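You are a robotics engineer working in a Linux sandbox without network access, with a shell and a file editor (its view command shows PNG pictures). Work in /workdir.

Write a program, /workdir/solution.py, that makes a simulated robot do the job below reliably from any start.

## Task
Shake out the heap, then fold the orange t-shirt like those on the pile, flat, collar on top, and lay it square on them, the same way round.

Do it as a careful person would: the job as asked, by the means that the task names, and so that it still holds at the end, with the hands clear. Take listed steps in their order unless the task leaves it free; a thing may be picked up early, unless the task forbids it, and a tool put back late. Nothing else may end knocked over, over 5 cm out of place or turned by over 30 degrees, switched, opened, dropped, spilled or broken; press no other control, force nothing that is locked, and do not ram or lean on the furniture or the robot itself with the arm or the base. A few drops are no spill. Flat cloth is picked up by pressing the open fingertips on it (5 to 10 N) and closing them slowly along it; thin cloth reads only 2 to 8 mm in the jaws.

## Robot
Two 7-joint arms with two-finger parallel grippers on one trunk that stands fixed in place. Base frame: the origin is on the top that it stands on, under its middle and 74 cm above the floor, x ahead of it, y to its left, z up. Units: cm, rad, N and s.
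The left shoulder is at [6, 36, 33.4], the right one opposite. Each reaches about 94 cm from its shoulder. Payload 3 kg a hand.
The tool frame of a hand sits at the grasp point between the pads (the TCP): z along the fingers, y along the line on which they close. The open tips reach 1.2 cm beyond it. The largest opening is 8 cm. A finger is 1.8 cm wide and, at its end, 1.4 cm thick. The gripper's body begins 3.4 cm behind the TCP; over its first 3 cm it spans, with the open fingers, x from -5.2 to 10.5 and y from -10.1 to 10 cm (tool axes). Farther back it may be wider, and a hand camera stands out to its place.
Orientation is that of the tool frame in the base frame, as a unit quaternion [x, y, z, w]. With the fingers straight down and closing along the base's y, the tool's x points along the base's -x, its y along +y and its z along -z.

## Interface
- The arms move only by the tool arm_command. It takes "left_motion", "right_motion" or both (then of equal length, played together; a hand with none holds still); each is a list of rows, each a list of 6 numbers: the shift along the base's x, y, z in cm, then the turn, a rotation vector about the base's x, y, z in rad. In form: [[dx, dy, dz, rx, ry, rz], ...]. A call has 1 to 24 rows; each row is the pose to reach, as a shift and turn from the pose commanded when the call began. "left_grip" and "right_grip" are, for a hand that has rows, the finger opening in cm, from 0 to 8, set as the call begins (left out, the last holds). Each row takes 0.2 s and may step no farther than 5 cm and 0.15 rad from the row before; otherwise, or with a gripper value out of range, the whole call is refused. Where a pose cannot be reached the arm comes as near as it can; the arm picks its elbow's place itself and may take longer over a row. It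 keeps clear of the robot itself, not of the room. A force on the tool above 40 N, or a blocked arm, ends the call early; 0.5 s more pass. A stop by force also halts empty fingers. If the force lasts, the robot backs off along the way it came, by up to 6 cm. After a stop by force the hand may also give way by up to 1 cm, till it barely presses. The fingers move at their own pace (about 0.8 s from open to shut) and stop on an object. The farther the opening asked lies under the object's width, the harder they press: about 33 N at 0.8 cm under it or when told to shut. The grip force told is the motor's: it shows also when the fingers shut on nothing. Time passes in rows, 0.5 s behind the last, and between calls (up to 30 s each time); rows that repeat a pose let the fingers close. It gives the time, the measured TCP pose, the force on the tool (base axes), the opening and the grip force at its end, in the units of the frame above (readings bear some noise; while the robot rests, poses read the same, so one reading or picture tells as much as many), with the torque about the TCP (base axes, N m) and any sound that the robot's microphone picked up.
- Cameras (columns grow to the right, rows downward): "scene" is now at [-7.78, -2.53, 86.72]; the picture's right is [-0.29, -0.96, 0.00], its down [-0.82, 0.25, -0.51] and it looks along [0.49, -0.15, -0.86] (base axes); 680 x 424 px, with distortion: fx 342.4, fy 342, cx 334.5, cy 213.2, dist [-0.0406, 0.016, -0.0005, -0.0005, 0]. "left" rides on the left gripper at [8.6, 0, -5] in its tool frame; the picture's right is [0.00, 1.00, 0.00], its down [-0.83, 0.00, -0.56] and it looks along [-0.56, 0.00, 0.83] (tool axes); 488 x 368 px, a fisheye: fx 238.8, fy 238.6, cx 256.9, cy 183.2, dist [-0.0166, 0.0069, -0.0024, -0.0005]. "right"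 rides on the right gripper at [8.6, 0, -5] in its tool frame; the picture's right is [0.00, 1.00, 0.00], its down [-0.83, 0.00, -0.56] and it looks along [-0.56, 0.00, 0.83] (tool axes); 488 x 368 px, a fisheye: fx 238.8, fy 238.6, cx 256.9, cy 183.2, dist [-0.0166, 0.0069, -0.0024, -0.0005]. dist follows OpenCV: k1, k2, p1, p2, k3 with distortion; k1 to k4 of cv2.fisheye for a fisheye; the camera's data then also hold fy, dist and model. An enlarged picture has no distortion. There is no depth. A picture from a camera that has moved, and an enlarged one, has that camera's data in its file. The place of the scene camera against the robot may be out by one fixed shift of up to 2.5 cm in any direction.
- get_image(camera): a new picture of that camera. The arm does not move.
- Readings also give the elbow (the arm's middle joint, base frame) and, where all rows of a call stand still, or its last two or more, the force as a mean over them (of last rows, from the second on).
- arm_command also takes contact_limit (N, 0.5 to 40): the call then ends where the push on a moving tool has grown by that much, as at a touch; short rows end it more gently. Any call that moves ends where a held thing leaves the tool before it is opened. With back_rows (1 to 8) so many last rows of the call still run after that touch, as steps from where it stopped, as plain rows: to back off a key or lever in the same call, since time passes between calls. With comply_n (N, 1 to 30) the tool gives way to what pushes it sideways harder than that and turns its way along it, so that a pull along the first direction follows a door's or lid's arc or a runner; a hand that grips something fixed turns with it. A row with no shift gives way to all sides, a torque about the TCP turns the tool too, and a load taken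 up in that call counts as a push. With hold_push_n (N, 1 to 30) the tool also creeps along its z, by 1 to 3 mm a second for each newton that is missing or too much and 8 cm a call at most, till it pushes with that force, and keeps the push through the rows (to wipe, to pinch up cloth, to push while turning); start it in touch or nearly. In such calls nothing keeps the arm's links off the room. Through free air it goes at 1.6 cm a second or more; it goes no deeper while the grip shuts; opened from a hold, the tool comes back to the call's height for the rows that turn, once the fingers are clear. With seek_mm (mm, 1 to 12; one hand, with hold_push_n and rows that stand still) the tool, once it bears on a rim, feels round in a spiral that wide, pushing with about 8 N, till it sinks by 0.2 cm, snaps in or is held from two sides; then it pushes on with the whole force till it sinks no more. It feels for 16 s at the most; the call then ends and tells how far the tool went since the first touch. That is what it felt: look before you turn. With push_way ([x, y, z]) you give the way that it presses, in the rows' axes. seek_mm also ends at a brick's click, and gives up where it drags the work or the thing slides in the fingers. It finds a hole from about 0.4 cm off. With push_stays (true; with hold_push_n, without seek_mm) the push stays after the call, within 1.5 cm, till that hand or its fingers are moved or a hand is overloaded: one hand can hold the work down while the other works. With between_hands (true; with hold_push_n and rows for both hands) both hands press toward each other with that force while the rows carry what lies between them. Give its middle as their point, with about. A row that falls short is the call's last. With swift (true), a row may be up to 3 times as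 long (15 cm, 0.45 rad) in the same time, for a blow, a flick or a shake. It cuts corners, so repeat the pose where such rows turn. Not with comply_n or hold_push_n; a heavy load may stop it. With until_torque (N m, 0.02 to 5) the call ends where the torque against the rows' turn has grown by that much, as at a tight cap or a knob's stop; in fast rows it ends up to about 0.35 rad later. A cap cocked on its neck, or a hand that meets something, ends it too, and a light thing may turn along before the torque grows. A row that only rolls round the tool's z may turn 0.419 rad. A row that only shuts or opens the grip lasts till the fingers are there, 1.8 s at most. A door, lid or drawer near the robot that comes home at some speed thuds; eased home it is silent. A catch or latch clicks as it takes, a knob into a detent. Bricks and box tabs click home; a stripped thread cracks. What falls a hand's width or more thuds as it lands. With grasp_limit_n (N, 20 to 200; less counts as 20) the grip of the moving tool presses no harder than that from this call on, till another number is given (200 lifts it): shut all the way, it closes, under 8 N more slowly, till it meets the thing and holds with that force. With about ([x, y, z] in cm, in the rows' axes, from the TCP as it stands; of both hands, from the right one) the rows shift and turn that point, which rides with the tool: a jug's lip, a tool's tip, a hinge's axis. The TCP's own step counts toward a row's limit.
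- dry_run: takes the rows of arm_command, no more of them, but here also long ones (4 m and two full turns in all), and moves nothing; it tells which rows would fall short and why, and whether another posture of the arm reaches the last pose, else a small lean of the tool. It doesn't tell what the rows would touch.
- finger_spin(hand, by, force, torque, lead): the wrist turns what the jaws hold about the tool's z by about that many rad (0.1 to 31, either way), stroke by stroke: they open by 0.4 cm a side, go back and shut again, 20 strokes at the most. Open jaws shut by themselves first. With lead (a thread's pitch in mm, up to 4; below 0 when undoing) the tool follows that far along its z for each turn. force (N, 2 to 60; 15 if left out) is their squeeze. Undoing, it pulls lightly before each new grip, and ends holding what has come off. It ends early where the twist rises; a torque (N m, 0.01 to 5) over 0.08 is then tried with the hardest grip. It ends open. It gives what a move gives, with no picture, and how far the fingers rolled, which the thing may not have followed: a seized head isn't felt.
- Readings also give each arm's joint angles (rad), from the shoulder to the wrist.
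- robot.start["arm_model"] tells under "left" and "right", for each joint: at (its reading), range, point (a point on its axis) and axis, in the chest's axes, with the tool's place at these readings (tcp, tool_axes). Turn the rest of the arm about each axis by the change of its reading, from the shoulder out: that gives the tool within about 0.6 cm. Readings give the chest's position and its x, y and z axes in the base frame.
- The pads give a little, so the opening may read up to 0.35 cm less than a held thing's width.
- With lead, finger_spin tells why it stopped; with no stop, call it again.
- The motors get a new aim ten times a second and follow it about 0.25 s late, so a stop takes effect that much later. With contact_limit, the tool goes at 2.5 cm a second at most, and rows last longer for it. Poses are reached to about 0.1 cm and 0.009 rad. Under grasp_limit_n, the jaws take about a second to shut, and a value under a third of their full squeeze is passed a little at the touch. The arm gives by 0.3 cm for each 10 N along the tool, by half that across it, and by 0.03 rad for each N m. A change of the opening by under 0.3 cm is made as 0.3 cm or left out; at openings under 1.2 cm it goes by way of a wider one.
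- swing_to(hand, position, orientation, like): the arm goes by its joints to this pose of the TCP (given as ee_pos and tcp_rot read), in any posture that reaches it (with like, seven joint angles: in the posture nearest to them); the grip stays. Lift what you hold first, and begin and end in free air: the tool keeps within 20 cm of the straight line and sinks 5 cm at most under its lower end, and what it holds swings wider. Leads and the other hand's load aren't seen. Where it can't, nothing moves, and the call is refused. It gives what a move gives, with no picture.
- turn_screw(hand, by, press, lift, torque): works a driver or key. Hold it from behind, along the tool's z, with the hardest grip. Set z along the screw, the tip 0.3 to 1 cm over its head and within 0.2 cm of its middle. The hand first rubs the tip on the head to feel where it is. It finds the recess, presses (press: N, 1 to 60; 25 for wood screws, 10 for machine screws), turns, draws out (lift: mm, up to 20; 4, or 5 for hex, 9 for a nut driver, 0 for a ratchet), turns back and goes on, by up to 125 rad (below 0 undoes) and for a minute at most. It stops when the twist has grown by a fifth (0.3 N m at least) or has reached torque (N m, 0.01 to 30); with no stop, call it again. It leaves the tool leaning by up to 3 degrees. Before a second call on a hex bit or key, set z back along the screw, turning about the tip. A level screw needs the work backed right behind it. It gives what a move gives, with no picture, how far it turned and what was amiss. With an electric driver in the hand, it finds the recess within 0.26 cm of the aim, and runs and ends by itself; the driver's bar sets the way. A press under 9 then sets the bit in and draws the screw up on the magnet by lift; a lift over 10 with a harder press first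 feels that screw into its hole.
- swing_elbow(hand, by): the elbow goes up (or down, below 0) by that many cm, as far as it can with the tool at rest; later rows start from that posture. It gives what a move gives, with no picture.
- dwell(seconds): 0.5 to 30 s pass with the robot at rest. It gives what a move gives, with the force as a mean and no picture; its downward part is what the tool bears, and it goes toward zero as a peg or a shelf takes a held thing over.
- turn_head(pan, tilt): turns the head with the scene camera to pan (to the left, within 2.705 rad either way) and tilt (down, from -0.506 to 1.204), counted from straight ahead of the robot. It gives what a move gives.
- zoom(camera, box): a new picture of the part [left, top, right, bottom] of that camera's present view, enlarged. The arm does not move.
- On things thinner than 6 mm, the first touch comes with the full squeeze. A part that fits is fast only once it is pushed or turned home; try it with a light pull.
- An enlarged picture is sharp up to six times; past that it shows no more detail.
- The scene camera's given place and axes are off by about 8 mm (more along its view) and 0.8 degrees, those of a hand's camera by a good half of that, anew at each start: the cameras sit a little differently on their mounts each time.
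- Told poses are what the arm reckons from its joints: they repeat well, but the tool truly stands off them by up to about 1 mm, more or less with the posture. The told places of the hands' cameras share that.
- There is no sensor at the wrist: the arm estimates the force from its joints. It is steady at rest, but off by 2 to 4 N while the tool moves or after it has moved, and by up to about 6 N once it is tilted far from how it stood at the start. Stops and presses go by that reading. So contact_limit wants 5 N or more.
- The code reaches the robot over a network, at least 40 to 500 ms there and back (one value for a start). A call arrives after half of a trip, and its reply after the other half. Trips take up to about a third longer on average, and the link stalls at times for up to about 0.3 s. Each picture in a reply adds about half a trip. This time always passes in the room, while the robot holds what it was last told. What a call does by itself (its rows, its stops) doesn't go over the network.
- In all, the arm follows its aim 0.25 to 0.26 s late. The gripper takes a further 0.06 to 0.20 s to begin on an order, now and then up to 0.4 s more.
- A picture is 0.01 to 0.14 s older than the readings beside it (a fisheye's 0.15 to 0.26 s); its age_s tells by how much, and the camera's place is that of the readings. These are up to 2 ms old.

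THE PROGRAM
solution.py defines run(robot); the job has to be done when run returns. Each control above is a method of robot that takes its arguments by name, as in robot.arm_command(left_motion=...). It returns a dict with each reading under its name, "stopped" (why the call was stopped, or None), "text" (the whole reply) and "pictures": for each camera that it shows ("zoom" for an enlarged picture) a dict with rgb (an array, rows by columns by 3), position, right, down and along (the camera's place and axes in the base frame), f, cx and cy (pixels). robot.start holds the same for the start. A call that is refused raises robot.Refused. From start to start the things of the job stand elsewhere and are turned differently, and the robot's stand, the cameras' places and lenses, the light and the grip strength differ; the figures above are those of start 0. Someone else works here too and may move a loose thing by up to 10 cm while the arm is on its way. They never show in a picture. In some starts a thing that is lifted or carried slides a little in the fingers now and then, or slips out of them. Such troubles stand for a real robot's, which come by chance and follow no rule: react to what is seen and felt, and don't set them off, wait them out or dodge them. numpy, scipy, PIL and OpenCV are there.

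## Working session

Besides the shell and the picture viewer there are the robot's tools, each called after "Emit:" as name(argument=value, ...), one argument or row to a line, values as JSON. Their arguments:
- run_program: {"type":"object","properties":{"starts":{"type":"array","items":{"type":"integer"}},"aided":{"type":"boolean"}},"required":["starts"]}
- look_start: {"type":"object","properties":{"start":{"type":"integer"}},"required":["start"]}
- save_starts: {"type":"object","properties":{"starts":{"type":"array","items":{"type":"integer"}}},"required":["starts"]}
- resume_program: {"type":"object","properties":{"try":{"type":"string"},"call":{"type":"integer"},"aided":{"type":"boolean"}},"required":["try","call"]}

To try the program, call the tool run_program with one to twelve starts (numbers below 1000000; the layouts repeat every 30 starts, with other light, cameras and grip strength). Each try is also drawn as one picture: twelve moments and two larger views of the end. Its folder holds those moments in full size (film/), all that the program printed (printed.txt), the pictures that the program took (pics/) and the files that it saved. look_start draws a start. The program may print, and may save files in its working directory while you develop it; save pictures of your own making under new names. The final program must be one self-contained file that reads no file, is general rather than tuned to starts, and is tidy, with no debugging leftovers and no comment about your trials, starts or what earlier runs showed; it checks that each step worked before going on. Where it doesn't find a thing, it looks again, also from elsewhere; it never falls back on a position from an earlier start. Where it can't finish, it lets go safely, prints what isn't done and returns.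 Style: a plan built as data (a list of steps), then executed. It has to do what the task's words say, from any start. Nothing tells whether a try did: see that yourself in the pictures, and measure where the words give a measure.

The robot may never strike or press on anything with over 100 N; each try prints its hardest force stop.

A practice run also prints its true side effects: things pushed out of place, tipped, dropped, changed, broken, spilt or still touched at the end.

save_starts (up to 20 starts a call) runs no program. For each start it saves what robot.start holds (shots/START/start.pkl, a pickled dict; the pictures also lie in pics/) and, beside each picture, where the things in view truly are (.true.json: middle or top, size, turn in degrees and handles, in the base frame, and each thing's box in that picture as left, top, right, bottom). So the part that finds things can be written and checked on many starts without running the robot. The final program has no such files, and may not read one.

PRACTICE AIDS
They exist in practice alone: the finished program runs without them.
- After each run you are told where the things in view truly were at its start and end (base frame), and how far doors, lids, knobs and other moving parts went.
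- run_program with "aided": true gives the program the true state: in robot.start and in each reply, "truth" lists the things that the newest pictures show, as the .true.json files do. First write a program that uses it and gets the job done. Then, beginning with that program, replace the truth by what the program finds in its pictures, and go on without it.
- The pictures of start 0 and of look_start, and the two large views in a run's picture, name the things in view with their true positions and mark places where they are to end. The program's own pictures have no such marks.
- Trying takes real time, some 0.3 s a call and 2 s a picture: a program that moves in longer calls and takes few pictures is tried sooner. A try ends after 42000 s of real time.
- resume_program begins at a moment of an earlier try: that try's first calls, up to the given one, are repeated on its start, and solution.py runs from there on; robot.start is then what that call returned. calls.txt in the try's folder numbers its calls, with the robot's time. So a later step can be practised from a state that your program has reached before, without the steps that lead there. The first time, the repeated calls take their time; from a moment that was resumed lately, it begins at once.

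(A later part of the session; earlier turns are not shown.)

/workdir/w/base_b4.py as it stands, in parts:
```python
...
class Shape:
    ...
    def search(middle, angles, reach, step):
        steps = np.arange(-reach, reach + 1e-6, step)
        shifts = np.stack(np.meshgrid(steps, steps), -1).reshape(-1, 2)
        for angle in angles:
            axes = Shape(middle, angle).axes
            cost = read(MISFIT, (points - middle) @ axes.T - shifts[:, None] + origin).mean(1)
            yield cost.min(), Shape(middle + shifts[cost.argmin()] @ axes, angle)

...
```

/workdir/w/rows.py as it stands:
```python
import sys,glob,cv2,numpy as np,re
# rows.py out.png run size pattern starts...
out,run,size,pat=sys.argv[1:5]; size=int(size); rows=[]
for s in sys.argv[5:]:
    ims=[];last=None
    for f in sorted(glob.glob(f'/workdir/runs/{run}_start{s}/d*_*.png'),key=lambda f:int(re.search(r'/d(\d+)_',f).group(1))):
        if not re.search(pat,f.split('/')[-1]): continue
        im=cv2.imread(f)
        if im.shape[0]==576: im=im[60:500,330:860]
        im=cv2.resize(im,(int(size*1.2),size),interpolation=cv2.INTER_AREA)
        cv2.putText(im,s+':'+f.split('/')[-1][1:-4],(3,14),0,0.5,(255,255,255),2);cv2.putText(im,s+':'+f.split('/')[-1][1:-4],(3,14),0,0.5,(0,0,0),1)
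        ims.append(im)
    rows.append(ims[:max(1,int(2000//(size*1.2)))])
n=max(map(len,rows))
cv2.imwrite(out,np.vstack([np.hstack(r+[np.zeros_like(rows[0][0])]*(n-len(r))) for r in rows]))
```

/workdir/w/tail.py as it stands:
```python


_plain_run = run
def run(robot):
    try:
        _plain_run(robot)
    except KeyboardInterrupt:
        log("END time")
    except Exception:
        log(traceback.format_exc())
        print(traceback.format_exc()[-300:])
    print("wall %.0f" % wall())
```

```bash
cd /workdir; python3 w/rows.py /tmp/a.png 018 165 'pair|face|heap' 14 16 17 18 19 20 22 23; python3 - <<'E'
import cv2,glob,re,numpy as np
for out,starts in (('/tmp/a.png',(16,17,19,20)),('/tmp/b.png',(14,18,21,22,23))):
  rows=[]
  for s in starts:
    fs=sorted(glob.glob(f'/workdir/runs/018_start{s}/d*_*.png'),key=lambda f:int(re.search(r'/d(\d+)_',f).group(1)))
    top=[];bot=[];last=None
    for f in fs:
        k=f.split('_')[-1][:-4]
        if k in('pair','heap'): last=f
        if k=='face' and last:
            a=cv2.imread(last)[60:500,330:860]; a=cv2.resize(a,(200,166),interpolation=cv2.INTER_AREA); b=cv2.resize(cv2.imread(f),(200,146),interpolation=cv2.INTER_AREA)
            n=f'{s}:'+re.search(r'/d(\d+)_',last).group(1); cv2.putText(a,n,(3,14),0,0.5,(255,255,255),2);cv2.putText(a,n,(3,14),0,0.5,(0,0,0),1)
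            top.append(np.vstack([a,b]))
    top=top[:10]; rows.append(np.hstack(top+[top[0]*0]*(10-len(top))))
  cv2.imwrite(out,np.vstack(rows))
E
```

```text
(no output)
```

View /tmp/a.png

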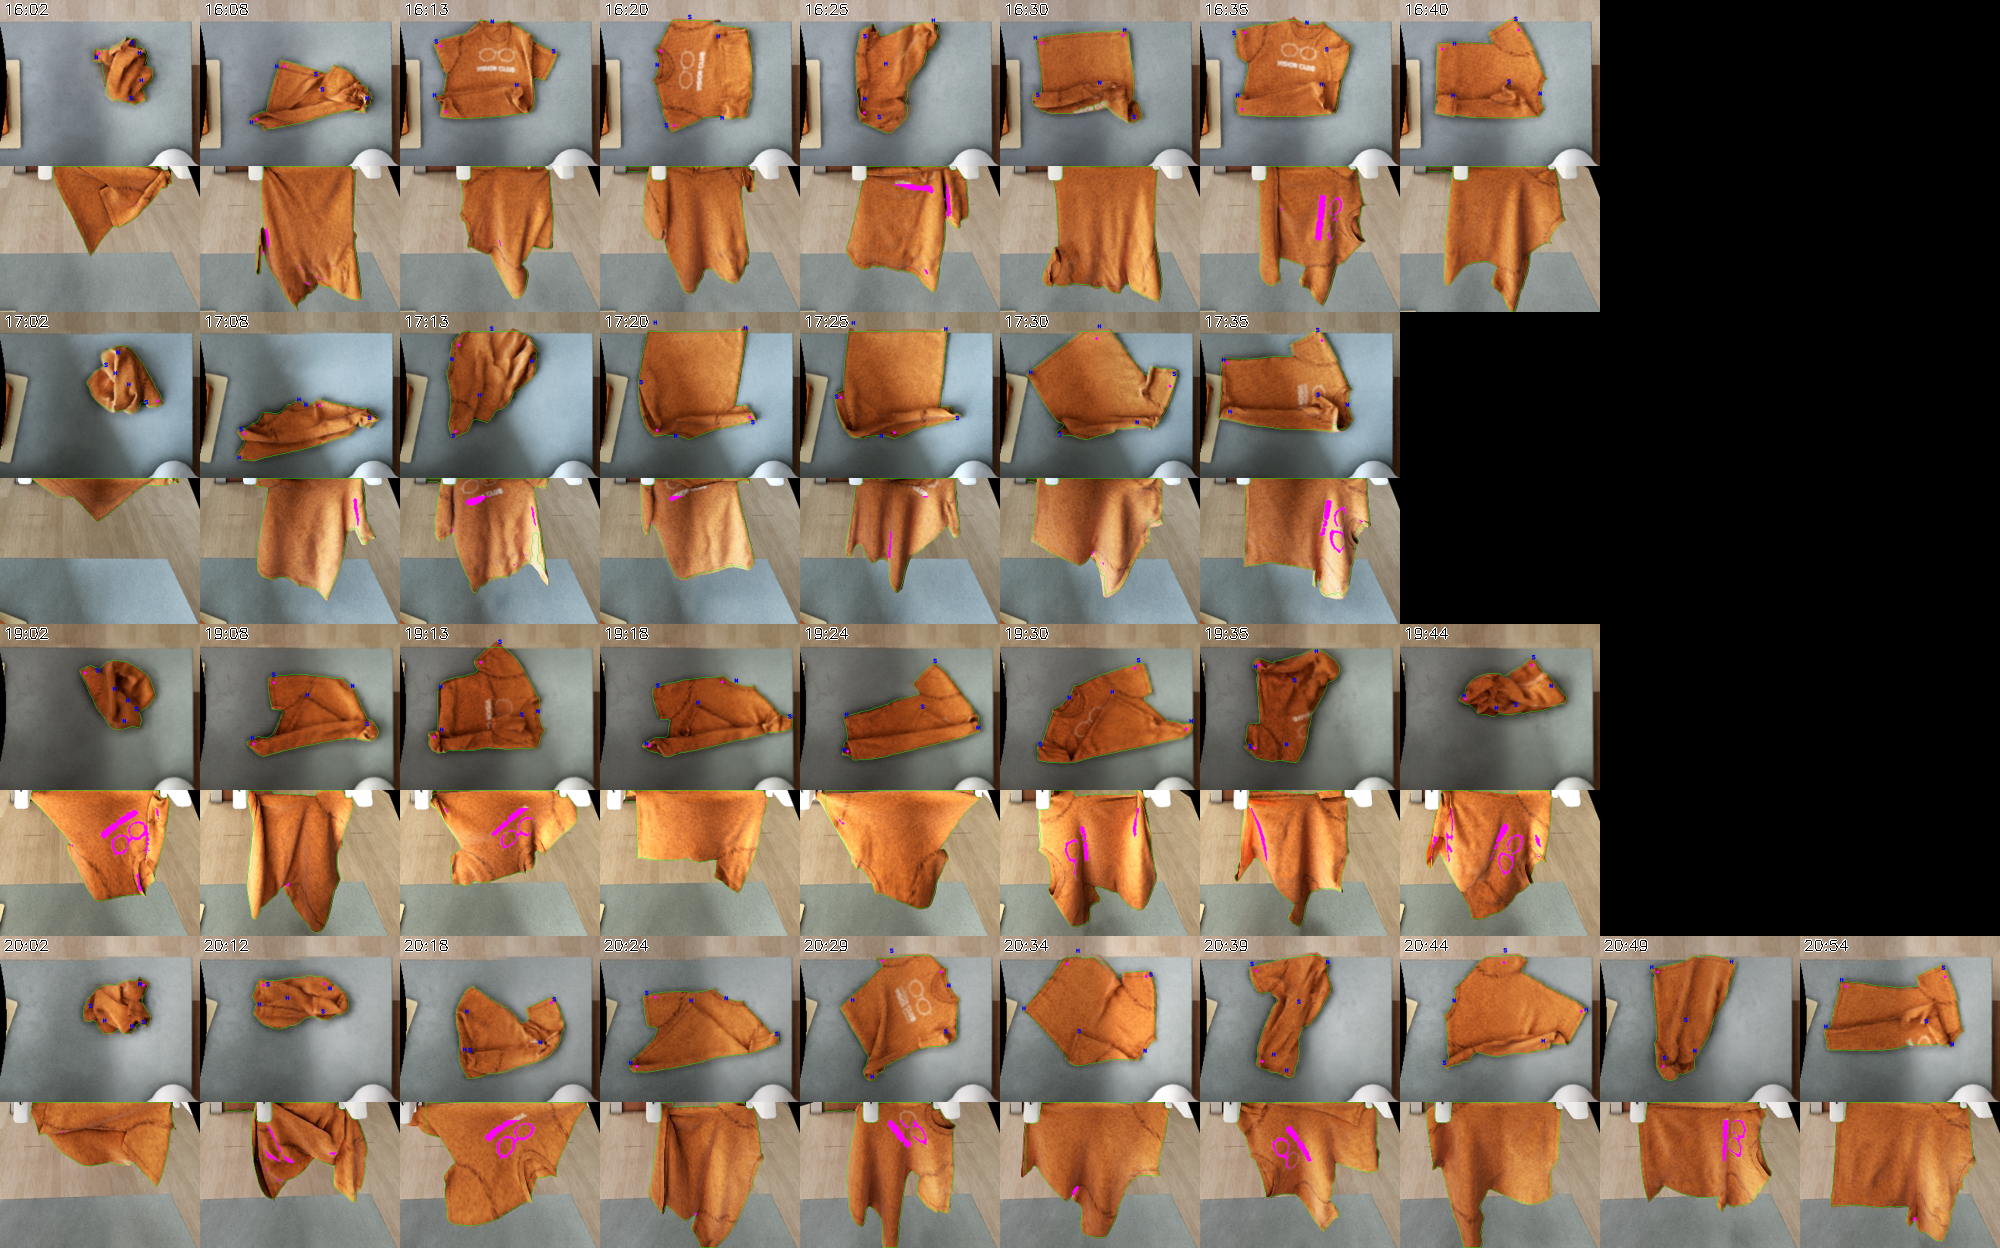

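```bash
cd /workdir/w; wc -l dbg.py base.py job.py tail.py; cat dbg.py; cat base.py
```

```text
   38 dbg.py
  498 base.py
  857 job.py
   12 tail.py
 1405 total
import time, traceback
TRUTH = {}
TRUTH_ALL = {}
LIMIT = 7500
_LOG = []
_T = [time.time(), time.time()]
def wall(): return time.time() - _T[0]
def log(*a):
    _LOG.append(" ".join(str(x) for x in a))
    with open("log.txt", "w") as f:
        f.write("\n".join(_LOG) + "\n")
def log_call(s, args):
    log("  t=%.1f" % s["t"], *["%s (%.1f %.1f %.1f) w%.2f F(%.0f %.0f %.0f) e%.0f q(%.1f %.1f %.1f %.1f %.1f %.1f %.1f)" % (h[0], *s[h + "_ee_pos"], s[h + "_width"], *s[h + "_ft_force"], s[h + "_elbow"][0], *s[h + "_joint angles"]) for h in HANDS],
        "%.0fs" % (time.time() - _T[1]), {k: v for k, v in args.items() if "motion" not in k} or "", s["stopped"] or "")
    _T[1] = time.time()
def note_truth(r):
    for t in r.get("truth") or []:
        if t["name"] != "orange t-shirt": TRUTH_ALL[t["name"]] = t
        else:
            if t["own_corners"] != TRUTH.get("own_corners"):
                log("    T", t["own_corners"], t["neck"], t["lies_open"], t["top_z"])
            TRUTH.update(t)
_N = [0]
def show(name, rgb, mask=None, pts=(), lines=()):
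    im = cv2.resize(np.ascontiguousarray(rgb[:, :, ::-1]), None, fx=2, fy=2, interpolation=cv2.INTER_CUBIC)
    P = lambda p: np.int32(np.rint(to_pixels(np.array(p)[..., :2]) * 2 + 0.5))
    if mask is not None:
        cv2.drawContours(im, [c * 2 for c in borders(mask)], -1, (0, 255, 0), 1)
    for l in lines:
        cv2.polylines(im, [P(l)], True, (255, 255, 0), 1)
    for p in pts:
        cv2.circle(im, tuple(int(v) for v in P(p)), 4, (255, 0, 255), -1)
    if TRUTH and im.shape[0] == 576:
        for n, p in zip("HHSSN", TRUTH["own_corners"] + [TRUTH["neck"]]):
            if p[2] < 9: cv2.putText(im, n, tuple(int(v) for v in P(p) + (-4, 4)), 0, 0.45, (255, 0, 0), 2)
    _N[0] += 1
    log("  show", _N[0], name)
    cv2.imwrite("d%02d_%s.png" % (_N[0], name), im)
import copy
import itertools
import time
from collections import namedtuple

import cv2
import numpy as np
from scipy.spatial.transform import Rotation as Rot

HANDS = ("left", "right")
OTHER = {"left": "right", "right": "left"}
SHOULDER = {"left": np.array([6.0, 36.0, 33.4]), "right": np.array([6.0, -36.0, 33.4])}
INWARD = {"left": -90.0, "right": 90.0}
UPPER, FORE = 32.7, 39.3
DOWN = Rot.from_quat([0, 1, 0, 0])
RES = 4.0
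X_TOP, Y_TOP, MAP_SHAPE = 70.0, 62.0, (288, 480)
GRID = np.stack(np.meshgrid(X_TOP - np.arange(MAP_SHAPE[0]) / RES,
                            Y_TOP - np.arange(MAP_SHAPE[1]) / RES, indexing="ij"), -1)


class Trouble(Exception):
    """A step went otherwise than planned."""


# ---------------------------------------------------------------- geometry

def norm(v):
    return np.linalg.norm(v, axis=-1)


def unit(v):
    v = np.asarray(v, float)
    return v / (norm(v) + 1e-9)


def cross(a, b):
    a, b = np.asarray(a), np.asarray(b)
    return a[..., 0] * b[..., 1] - a[..., 1] * b[..., 0]


def heading(v):
    return float(np.degrees(np.arctan2(v[1], v[0])))


def direction(deg):
    return np.array([np.cos(np.radians(deg)), np.sin(np.radians(deg))])


def wrap(deg, period=360.0):
    return (deg + period / 2) % period - period / 2


def pose(xy, z, yaw, lean=(0.0, 0.0)):
    """TCP place, the way the hand's camera looks, and the way the fingers lean (degrees)."""
    return np.array([xy[0], xy[1], z, yaw, lean[0], lean[1]], float)


def attitude(p):
    lean = Rot.from_rotvec(np.radians([p[5], -p[4], 0.0]))
    return lean * Rot.from_euler("z", p[3], degrees=True) * DOWN


def posture(hand, p, margin=0.0):
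    """The joint angles that reach a pose with the elbow straight up, or None, and the elbow's x."""
    out = p[:2] - SHOULDER[hand][:2]
    tilt = np.radians(np.dot(p[4:], unit(out)))
    s, c = np.sin(tilt), np.cos(tilt)
    wrist = np.array([norm(out) - 20.7 * s - 8.8 * c, p[2] + 20.7 * c - 8.8 * s - SHOULDER[hand][2]])
    span = norm(wrist)
    if wrist[0] < 12 or not 21.8 + margin <= span <= 69.5 - margin / 2:
        return None, 0.0
    rise = np.arctan2(wrist[1], wrist[0]) + np.arccos((UPPER ** 2 + span ** 2 - FORE ** 2) / (2 * UPPER * span))
    shoulder = 1.316 - rise
    elbow = 3.608 - np.arccos((UPPER ** 2 + FORE ** 2 - span ** 2) / (2 * UPPER * FORE))
    base, roll = np.radians([heading(out), heading(out) - p[3]]) * np.sign(INWARD[hand])
    joints = [base, shoulder, 0.0, elbow, 0.0, np.pi - tilt - shoulder - elbow, roll]
    return [float(q) for q in joints], SHOULDER[hand][0] + UPPER * np.cos(rise) * unit(out)[0]


def comfortable(hand, xy, z, lean=(0.0, 0.0), margin=0.0):
    """Whether the arm reaches this with its elbow up and clear of the wall behind it."""
    joints, elbow_x = posture(hand, pose(xy, z, 0.0, lean), margin)
    return joints is not None and elbow_x >= -12.5


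def reaching(hand, xy, z, yaw, lean=(0.0, 0.0)):
    """The pose, with the least further lean that makes it comfortable."""
    out = np.asarray(xy, float) - SHOULDER[hand][:2]
    way = unit(out) * (1 if norm(out) > 45 else -1)
    for more in range(0, 50, 2):
        leant = np.asarray(lean, float) + more * way
        if comfortable(hand, xy, z, leant) or np.dot(leant, way) > 40:
            break
    return pose(xy, z, yaw, leant)


# ---------------------------------------------------------------- pictures

def project(cam, pts):
    d = np.asarray(pts, float) - cam["position"]
    x, y, z = d @ cam["right"], d @ cam["down"], d @ cam["along"]
    k = cam.get("dist")
    if cam.get("model") == "fisheye":
        r = np.hypot(x, y) + 1e-9
        t = np.minimum(np.arctan2(r, z), 1.5)
        g = t * (1 + k[0] * t ** 2 + k[1] * t ** 4 + k[2] * t ** 6 + k[3] * t ** 8) / r
        a, b = g * x, g * y
    else:
        a, b = x / np.maximum(z, 1e-3), y / np.maximum(z, 1e-3)
        if k is not None:
            r2 = np.minimum(a * a + b * b, 4.0)
            g = 1 + k[0] * r2 + k[1] * r2 ** 2 + k[4] * r2 ** 3
            a, b = (a * g + 2 * k[2] * a * b + k[3] * (r2 + 2 * a * a),
                    b * g + k[2] * (r2 + 2 * b * b) + 2 * k[3] * a * b)
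    return np.stack([cam["cx"] + cam["f"] * a, cam["cy"] + cam.get("fy", cam["f"]) * b], -1)


def sample(cam, pts):
    """The colours at a grid of points, and which of them the camera sees past the fingers."""
    uv = project(cam, pts).astype(np.float32)
    rgb = cv2.remap(cam["rgb"], uv[..., 0], uv[..., 1], cv2.INTER_LINEAR)
    h, w = cam["rgb"].shape[:2]
    seen = (uv[..., 0] > 1) & (uv[..., 0] < w - 2) & (uv[..., 1] > 1) & (uv[..., 1] < h - 2)
    if cam.get("model") == "fisheye":
        seen &= (uv[..., 1] < 0.67 * h) & (norm(uv - (cam["cx"], cam["cy"])) < 0.97 * cam["f"])
    return rgb, seen


def top_view(cam, z=0.4):
    return sample(cam, np.dstack([GRID, np.full(MAP_SHAPE, z)]))


def to_pixels(xy):
    xy = np.asarray(xy, float)
    return np.stack([(Y_TOP - xy[..., 1]) * RES, (X_TOP - xy[..., 0]) * RES], -1)


def to_table(px):
    px = np.asarray(px, float)
    return np.stack([X_TOP - px[..., 1] / RES, Y_TOP - px[..., 0] / RES], -1)


def read(chart, xy):
    px = np.rint(to_pixels(xy)).astype(int)
    return chart[np.clip(px[..., 1], 0, MAP_SHAPE[0] - 1), np.clip(px[..., 0], 0, MAP_SHAPE[1] - 1)]


def paint(polygon):
    return cv2.fillPoly(np.zeros(MAP_SHAPE, np.uint8), [np.rint(to_pixels(polygon)).astype(np.int32)], 1) > 0


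def warmth(rgb):
    f = cv2.GaussianBlur(rgb.astype(np.float32), (0, 0), 0.7) + 4
    return (f[..., 0] - f[..., 2]) / f[..., 0], (f[..., 0] - f[..., 1]) / f[..., 0]


def orange(rgb, glare=0.36):
    """Where the picture shows the cloth; a paler hue counts where its red is overexposed."""
    over_blue, over_green = warmth(rgb)
    return (over_blue > 0.42) & (over_green > 0.2) | (rgb[..., 0] > 240) & (over_blue > glare) & (over_green > 0.07)


def disc(cm):
    n = 2 * int(round(cm * RES)) + 1
    return cv2.getStructuringElement(cv2.MORPH_ELLIPSE, (n, n))


def grow(mask, cm):
    op = cv2.dilate if cm > 0 else cv2.erode
    return op(mask.astype(np.uint8), disc(abs(cm))) > 0


def borders(mask):
    return cv2.findContours(mask.astype(np.uint8), cv2.RETR_EXTERNAL, cv2.CHAIN_APPROX_NONE)[0]


def largest(mask):
    """The largest patch, with its holes filled."""
    out = np.zeros(mask.shape, np.uint8)
    if mask.any():
        cv2.drawContours(out, [max(borders(mask), key=cv2.contourArea)], -1, 1, -1)
    return out > 0


def main_patch(mask):
    """The largest patch, without specks and cracks."""
    return largest(grow(grow(grow(grow(mask, -0.25), 0.25), 0.5), -0.5))


def outline(mask):
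    return to_table(max(borders(mask), key=cv2.contourArea)[:, 0]) if mask.any() else np.zeros((0, 2))


def white_print(rgb, cloth):
    """The pale, bright marks well inside the cloth."""
    inner = grow(cloth, -1.0)
    if not inner.any():
        return inner
    over_blue = warmth(rgb)[0]
    level = np.median(rgb[..., 0][inner])
    return inner & (over_blue < 0.68 * np.median(over_blue[inner])) & (rgb[..., 0] > 0.8 * level)


def table_edges(cam):
    """x of the table's far edge and y of its right edge."""
    rgb, seen = top_view(cam, 0.0)
    warm = np.where(seen & ~grow(orange(rgb) & (GRID[..., 1] > -38), 1), warmth(rgb)[0], np.nan)
    xs, ys = GRID[:, 0, 0], GRID[0, :, 1]

    def step(rows, at, lo, hi):
        profile = np.array([np.median(v[np.isfinite(v)]) if np.isfinite(v).any() else np.nan for v in rows])
        jump = np.nan_to_num(np.abs(profile[4:] - profile[:-4])) * ((at[2:-2] > lo) & (at[2:-2] < hi))
        near = np.abs(np.arange(len(jump)) - jump.argmax()) <= 3
        return float(np.average(at[2:-2][near], weights=jump[near] + 1e-9))

    far = step(warm[:, (ys > -38) & (ys < 5)], xs, 46, 66)
    side = step(warm[(xs > 22) & (xs < far - 2)].T, ys, -54, -36)
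    return far, side


class View:
    """The cloth within a region, seen from above; each spot is taken from the nearest cameras."""

    def __init__(self, cams, region, z=0.4):
        total, weights = np.zeros(MAP_SHAPE + (3,)), np.zeros(MAP_SHAPE)
        for cam in cams:
            rgb, seen = top_view(cam, z)
            weight = seen * np.exp(-norm(GRID - np.asarray(cam["position"])[:2]) / 2.5)
            total += rgb * weight[..., None]
            weights += weight
        self.rgb = (total / np.maximum(weights, 1e-30)[..., None]).astype(np.uint8)
        self.known = region & (weights > 0)
        self.mask = main_patch(orange(self.rgb) & self.known)
        self.points = GRID[self.mask]
        self.area = len(self.points) / RES ** 2
        self.outline = outline(self.mask)
        self.free = read(grow(self.known, -0.75), self.outline)
        self.centre = self.points.mean(0) if self.area else np.zeros(2)
        self.marks = GRID[white_print(self.rgb, self.mask)]

    def around(self, point, radius=3.5):
        """How much of a disc about the point is cloth, and the way out of that cloth."""
        inside = self.points[norm(self.points - point) < radius]
        return len(inside) / (np.pi * (radius * RES) ** 2), unit(point - inside.mean(0))

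    def differs(self, other, point, radius=7.0):
        """The share of the cloth about the point that only one of the two views shows."""
        both = self.known & other.known & (norm(GRID - point) < radius)
        return ((self.mask ^ other.mask) & both).sum() / max(((self.mask | other.mask) & both).sum(), 1)

    def corners(self):
        """The outline's tips, as (point, way out, sharpness from 0 to 1)."""
        kernel = disc(3.5).astype(np.float32)
        maybe = self.mask | (~self.known & grow(self.mask, 2.0))
        share = read(cv2.filter2D(maybe.astype(np.float32), -1, kernel / kernel.sum()), self.outline)
        found = []
        for i in np.argsort(share):
            point = self.outline[i]
            if share[i] < 0.45 and all(norm(point - other[0]) > 5 for other in found):
                found.append((point, self.around(point)[1], float(np.clip((0.5 - share[i]) / 0.25, 0, 1))))
        return found

    def notch(self, a, b):
        """How deep the outline dips behind the line between two of its points, and where, from 0 to 1."""
        i, j = sorted(int(norm(self.outline - p).argmin()) for p in (a, b))
        stretch = min(self.outline[i:j + 1], np.vstack([self.outline[j:], self.outline[:i + 1]]), key=len)
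        way = unit(b - a)
        depth = cross(way, stretch - a) * np.sign(cross(way, self.centre - a))
        return depth.max(), (stretch[depth.argmax()] - a) @ way / norm(b - a)

    def extreme(self, point, out, slack, radius=4.0):
        """The outline's outermost point near the given one; slack is the cost of going sideways."""
        d = self.outline - point
        score = np.where(norm(d) < radius, d @ out - slack * np.abs(cross(d, out)), -np.inf)
        return self.outline[score.argmax()] if np.isfinite(score).any() else None


# ---------------------------------------------------------------- the shirt's outline

# u runs across the shirt from its middle, v from the hem to the collar.
HALF = np.array([(15.3, 0), (15.4, 24), (19.4, 23.6), (24.8, 32), (15, 38.3), (5.7, 42.6), (3, 41.6)])
PATTERN = np.vstack([HALF, HALF[::-1] * (-1, 1)])
HEM, SLEEVE, SHOULDER_SEAM = HALF[0], HALF[3], HALF[4]
AREA = cv2.contourArea(PATTERN.astype(np.float32))
LENGTH = HALF[:, 1].max()
PIVOT = np.array([0.0, 21.0])


def misfit_chart():
    """The cost of an outline point by its place on the pattern: low on the border, high outside."""
    inside = paint(PATTERN - PIVOT + GRID.mean((0, 1))).astype(np.uint8)
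    d = (cv2.distanceTransform(1 - inside, cv2.DIST_L2, 5) - cv2.distanceTransform(inside, cv2.DIST_L2, 5)) / RES
    return np.minimum(np.abs(d) / 2.0, 1) + np.clip((d - 2.0) / 2.5, 0, 2)


MISFIT = misfit_chart()


class Shape:
    """The flat shirt at a place on the table; angle is the way from its hem to its collar."""

    def __init__(self, middle, angle):
        self.middle, self.angle = np.asarray(middle, float), angle
        self.axes = np.array([direction(angle - 90), direction(angle)])

    def place(self, uv):
        return self.middle + (np.asarray(uv, float) - PIVOT) @ self.axes

    def own(self, xy):
        return (np.asarray(xy, float) - self.middle) @ self.axes.T + PIVOT

    def covered(self, view, polygon):
        part = paint(self.place(polygon)) & view.known
        return (part & view.mask).sum() / max(part.sum(), 1)

    def spilt(self, view):
        return (view.mask & ~grow(paint(self.place(PATTERN)), 1.5)).sum() / RES ** 2

    def matched(self, view):
        """The length of the outline that runs along the pattern's border."""
        cost = read(MISFIT, self.own(view.outline[view.free]) - PIVOT + GRID.mean((0, 1)))
        return (cost < 0.65).sum() * 1.1 / RES


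def fit_shape(view, guess=None):
    points, origin = view.outline[view.free][::4], GRID.mean((0, 1))

    def search(middle, angles, reach, step):
        steps = np.arange(-reach, reach + 1e-6, step)
        shifts = np.stack(np.meshgrid(steps, steps), -1).reshape(-1, 2)
        for angle in angles:
            axes = Shape(middle, angle).axes
            cost = read(MISFIT, (points - middle) @ axes.T - shifts[:, None] + origin).mean(1)
            yield cost.min(), Shape(middle + shifts[cost.argmin()] @ axes, angle)

    if guess is None:
        rough = search(view.centre, range(0, 360, 5), 12, 1.2)
    else:
        rough = search(guess.middle, guess.angle + np.arange(-16, 17, 4), 7, 1.0)
    rough = sorted(rough, key=lambda found: found[0])[:5]
    fine = [found for _, s in rough for found in search(s.middle, s.angle + np.arange(-3, 4), 1.2, 0.3)]
    return min(fine, key=lambda found: found[0])[1]


# ---------------------------------------------------------------- the arms

class Rig:
    """Moves the hands through poses, in as few calls as the rows allow."""

    def __init__(self, robot):
        self.robot = robot
        self.state = robot.start
        self.at = {h: pose(self.tcp(h), 0, INWARD[h] / 2) for h in HANDS}
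        for h in HANDS:
            self.settle(h)

    def tcp(self, hand):
        return np.array(self.state[hand + "_ee_pos"], float)

    def width(self, hand):
        return self.state[hand + "_width"]

    def settle(self, hand):
        """Takes the measured pose as the one that the hand is at."""
        turn = Rot.from_quat(self.state[hand + "_tcp_rot"])
        fingers = turn.apply([0, 0, 1])
        lean = unit(fingers[:2]) * np.degrees(np.arccos(np.clip(-fingers[2], -1, 1)))
        upright = attitude(pose((0, 0), 0, 0, lean)) * DOWN.inv()
        yaw = heading((upright.inv() * turn).apply([-1, 0, 0]))
        last = self.at[hand][3]
        self.at[hand] = pose(self.tcp(hand), self.tcp(hand)[2], last + wrap(yaw - last), lean)

    def picture(self, camera):
        time.sleep(0.25)
        reply = self.robot.get_image(camera=camera)
        note_truth(reply)
        return reply["pictures"][camera]

    def closeup(self, scene, pts):
        """An enlarged picture, by the scene camera, of the space about these points."""
        uv = project(scene, pts).reshape(-1, 2)
        size = np.array(scene["rgb"].shape[1::-1])
        box = np.r_[np.clip(uv.min(0), 0, size - 40), np.clip(uv.max(0), 40, size)]
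        reply = self.robot.zoom(camera="scene", box=[int(v) for v in box])
        note_truth(reply)
        return reply["pictures"]["zoom"]

    def command(self, **args):
        try:
            self.state = self.robot.arm_command(**args)
        except self.robot.Refused as refusal:
            return str(refusal)
        log_call(self.state, args)
        return self.state["stopped"]

    def rows(self, legs, hands, step, turn):
        """Cuts legs of {hand: pose} into rows of at most `step` cm and `turn` rad."""
        now, rows = {h: self.at[h] for h in hands}, []
        for leg in legs:
            goal = {h: leg.get(h, now[h]) for h in hands}
            n = max(max(norm(goal[h][:3] - now[h][:3]) / step,
                        np.radians(norm(goal[h][3:] - now[h][3:])) / turn) for h in hands)
            n = max(1, int(np.ceil(n - 1e-6)))
            rows += [{h: now[h] + (goal[h] - now[h]) * (i + 1) / n for h in hands} for i in range(n)]
            now = goal
        return rows

    def motion(self, hand, rows):
        back = Rot.from_quat(self.state[hand + "_tcp_rot"]).inv()
        return np.array([np.r_[r[hand][:3] - self.tcp(hand), (attitude(r[hand]) * back).as_rotvec()] for r in rows])

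    def feasible(self, *legs, step=4.8):
        """Whether the arms, by the robot's own reckoning, can run through these legs."""
        hands = [h for h in HANDS if any(h in leg for leg in legs)]
        while len(rows := self.rows(legs, hands, step, step / 25)) > 24:
            step *= 1.15
        text = self.robot.dry_run(**{h + "_motion": self.motion(h, rows).tolist() for h in hands})["text"]
        log("  DRY", len(rows), text[:330].replace("\n", " | "))
        return "fall short" not in text

    def move(self, *legs, step=4.8, rest=0, grip=None, **options):
        """Runs through legs of {hand: pose}; gives the reason if it is stopped or falls short."""
        hands = [h for h in HANDS if any(h in leg for leg in legs) or h in (grip or {})]
        scale = 3 if options.get("swift") else 1
        rows = self.rows(legs, hands, step, 0.13 * scale)
        rows += rows[-1:] * rest
        args = {h + "_grip": float(w) for h, w in (grip or {}).items()}
        detours = 0
        while rows:
            motion = {h: self.motion(h, rows[:24]) for h in hands}
            wide = np.any([norm(m[:, 3:]) > 2.2 for m in motion.values()], axis=0)
            n = max(wide.argmax(), 1) if wide.any() else len(wide)
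            args.update({h + "_motion": self.legal(m[:n], scale).tolist() for h, m in motion.items()})
            stopped, args = self.command(**args, **options), {}
            off = [max(norm(self.tcp(h) - row[h][:3]) for h in hands) for row in rows[:n]]
            if not stopped and off[-1] < 1.5:
                self.at.update({h: rows[n - 1][h].copy() for h in hands})
                rows = rows[n:]
                continue
            for h in hands:
                self.settle(h)
            log("  OFF", {h: np.round(rows[n - 1][h]).tolist() for h in hands}, [l for l in self.state["text"].split("\n") if "short" in l or "near as" in l]) if not options.get("contact_limit") else None
            rows, detours = rows[int(np.argmin(off)) + 1:], detours + 1
            if stopped or not rows or detours > 2:
                return stopped or "a hand fell short of its pose"
            rows = self.rows(rows[min(2, len(rows) - 1):], hands, step + 0.01, 0.131 * scale)
        return None

    @staticmethod
    def legal(motion, scale):
        last = np.zeros(6)
        for row in motion:
            for part, limit in ((slice(0, 3), 4.98 * scale), (slice(3, 6), 0.149 * scale)):
                d = row[part] - last[part]
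                row[part] = last[part] + d * min(1.0, limit / (norm(d) + 1e-9))
            last = row
        return motion

    def still(self, hands, rows=1, grip=None, **options):
        args = {h + "_motion": [[0.0] * 6] * rows for h in hands}
        if grip is not None:
            args.update({h + "_grip": float(grip) for h in hands})
        stopped = self.command(**args, **options)
        for h in hands:
            self.at[h][:3] = self.tcp(h)
        return stopped

    def swing(self, hand, goal):
        """Goes by the joints to a pose, arriving with the elbow straight up; tells whether it got there."""
        try:
            self.state = self.robot.swing_to(hand=hand, position=goal[:3].tolist(), like=posture(hand, goal)[0],
                                             orientation=attitude(goal).as_quat().tolist())
            log_call(self.state, {"SWING": hand})
        except self.robot.Refused:
            log("  SWING refused", hand)
            return False
        self.at[hand] = goal.copy()
        if norm(self.tcp(hand) - goal[:3]) > 1:
            self.settle(hand)
            return False
        return True

    def askew(self, hand):
        """How far the arm has turned its elbow aside, in rad."""
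        return abs(self.state[hand + "_joint angles"][2])

    def straighten(self, hands, allowed=0.25):
        for hand in hands:
            if self.askew(hand) > allowed and posture(hand, self.at[hand])[0]:
                self.swing(hand, self.at[hand])

    def shifted(self, hand, by):
        p = self.at[hand].copy()
        p[:3] += by
        return p
```

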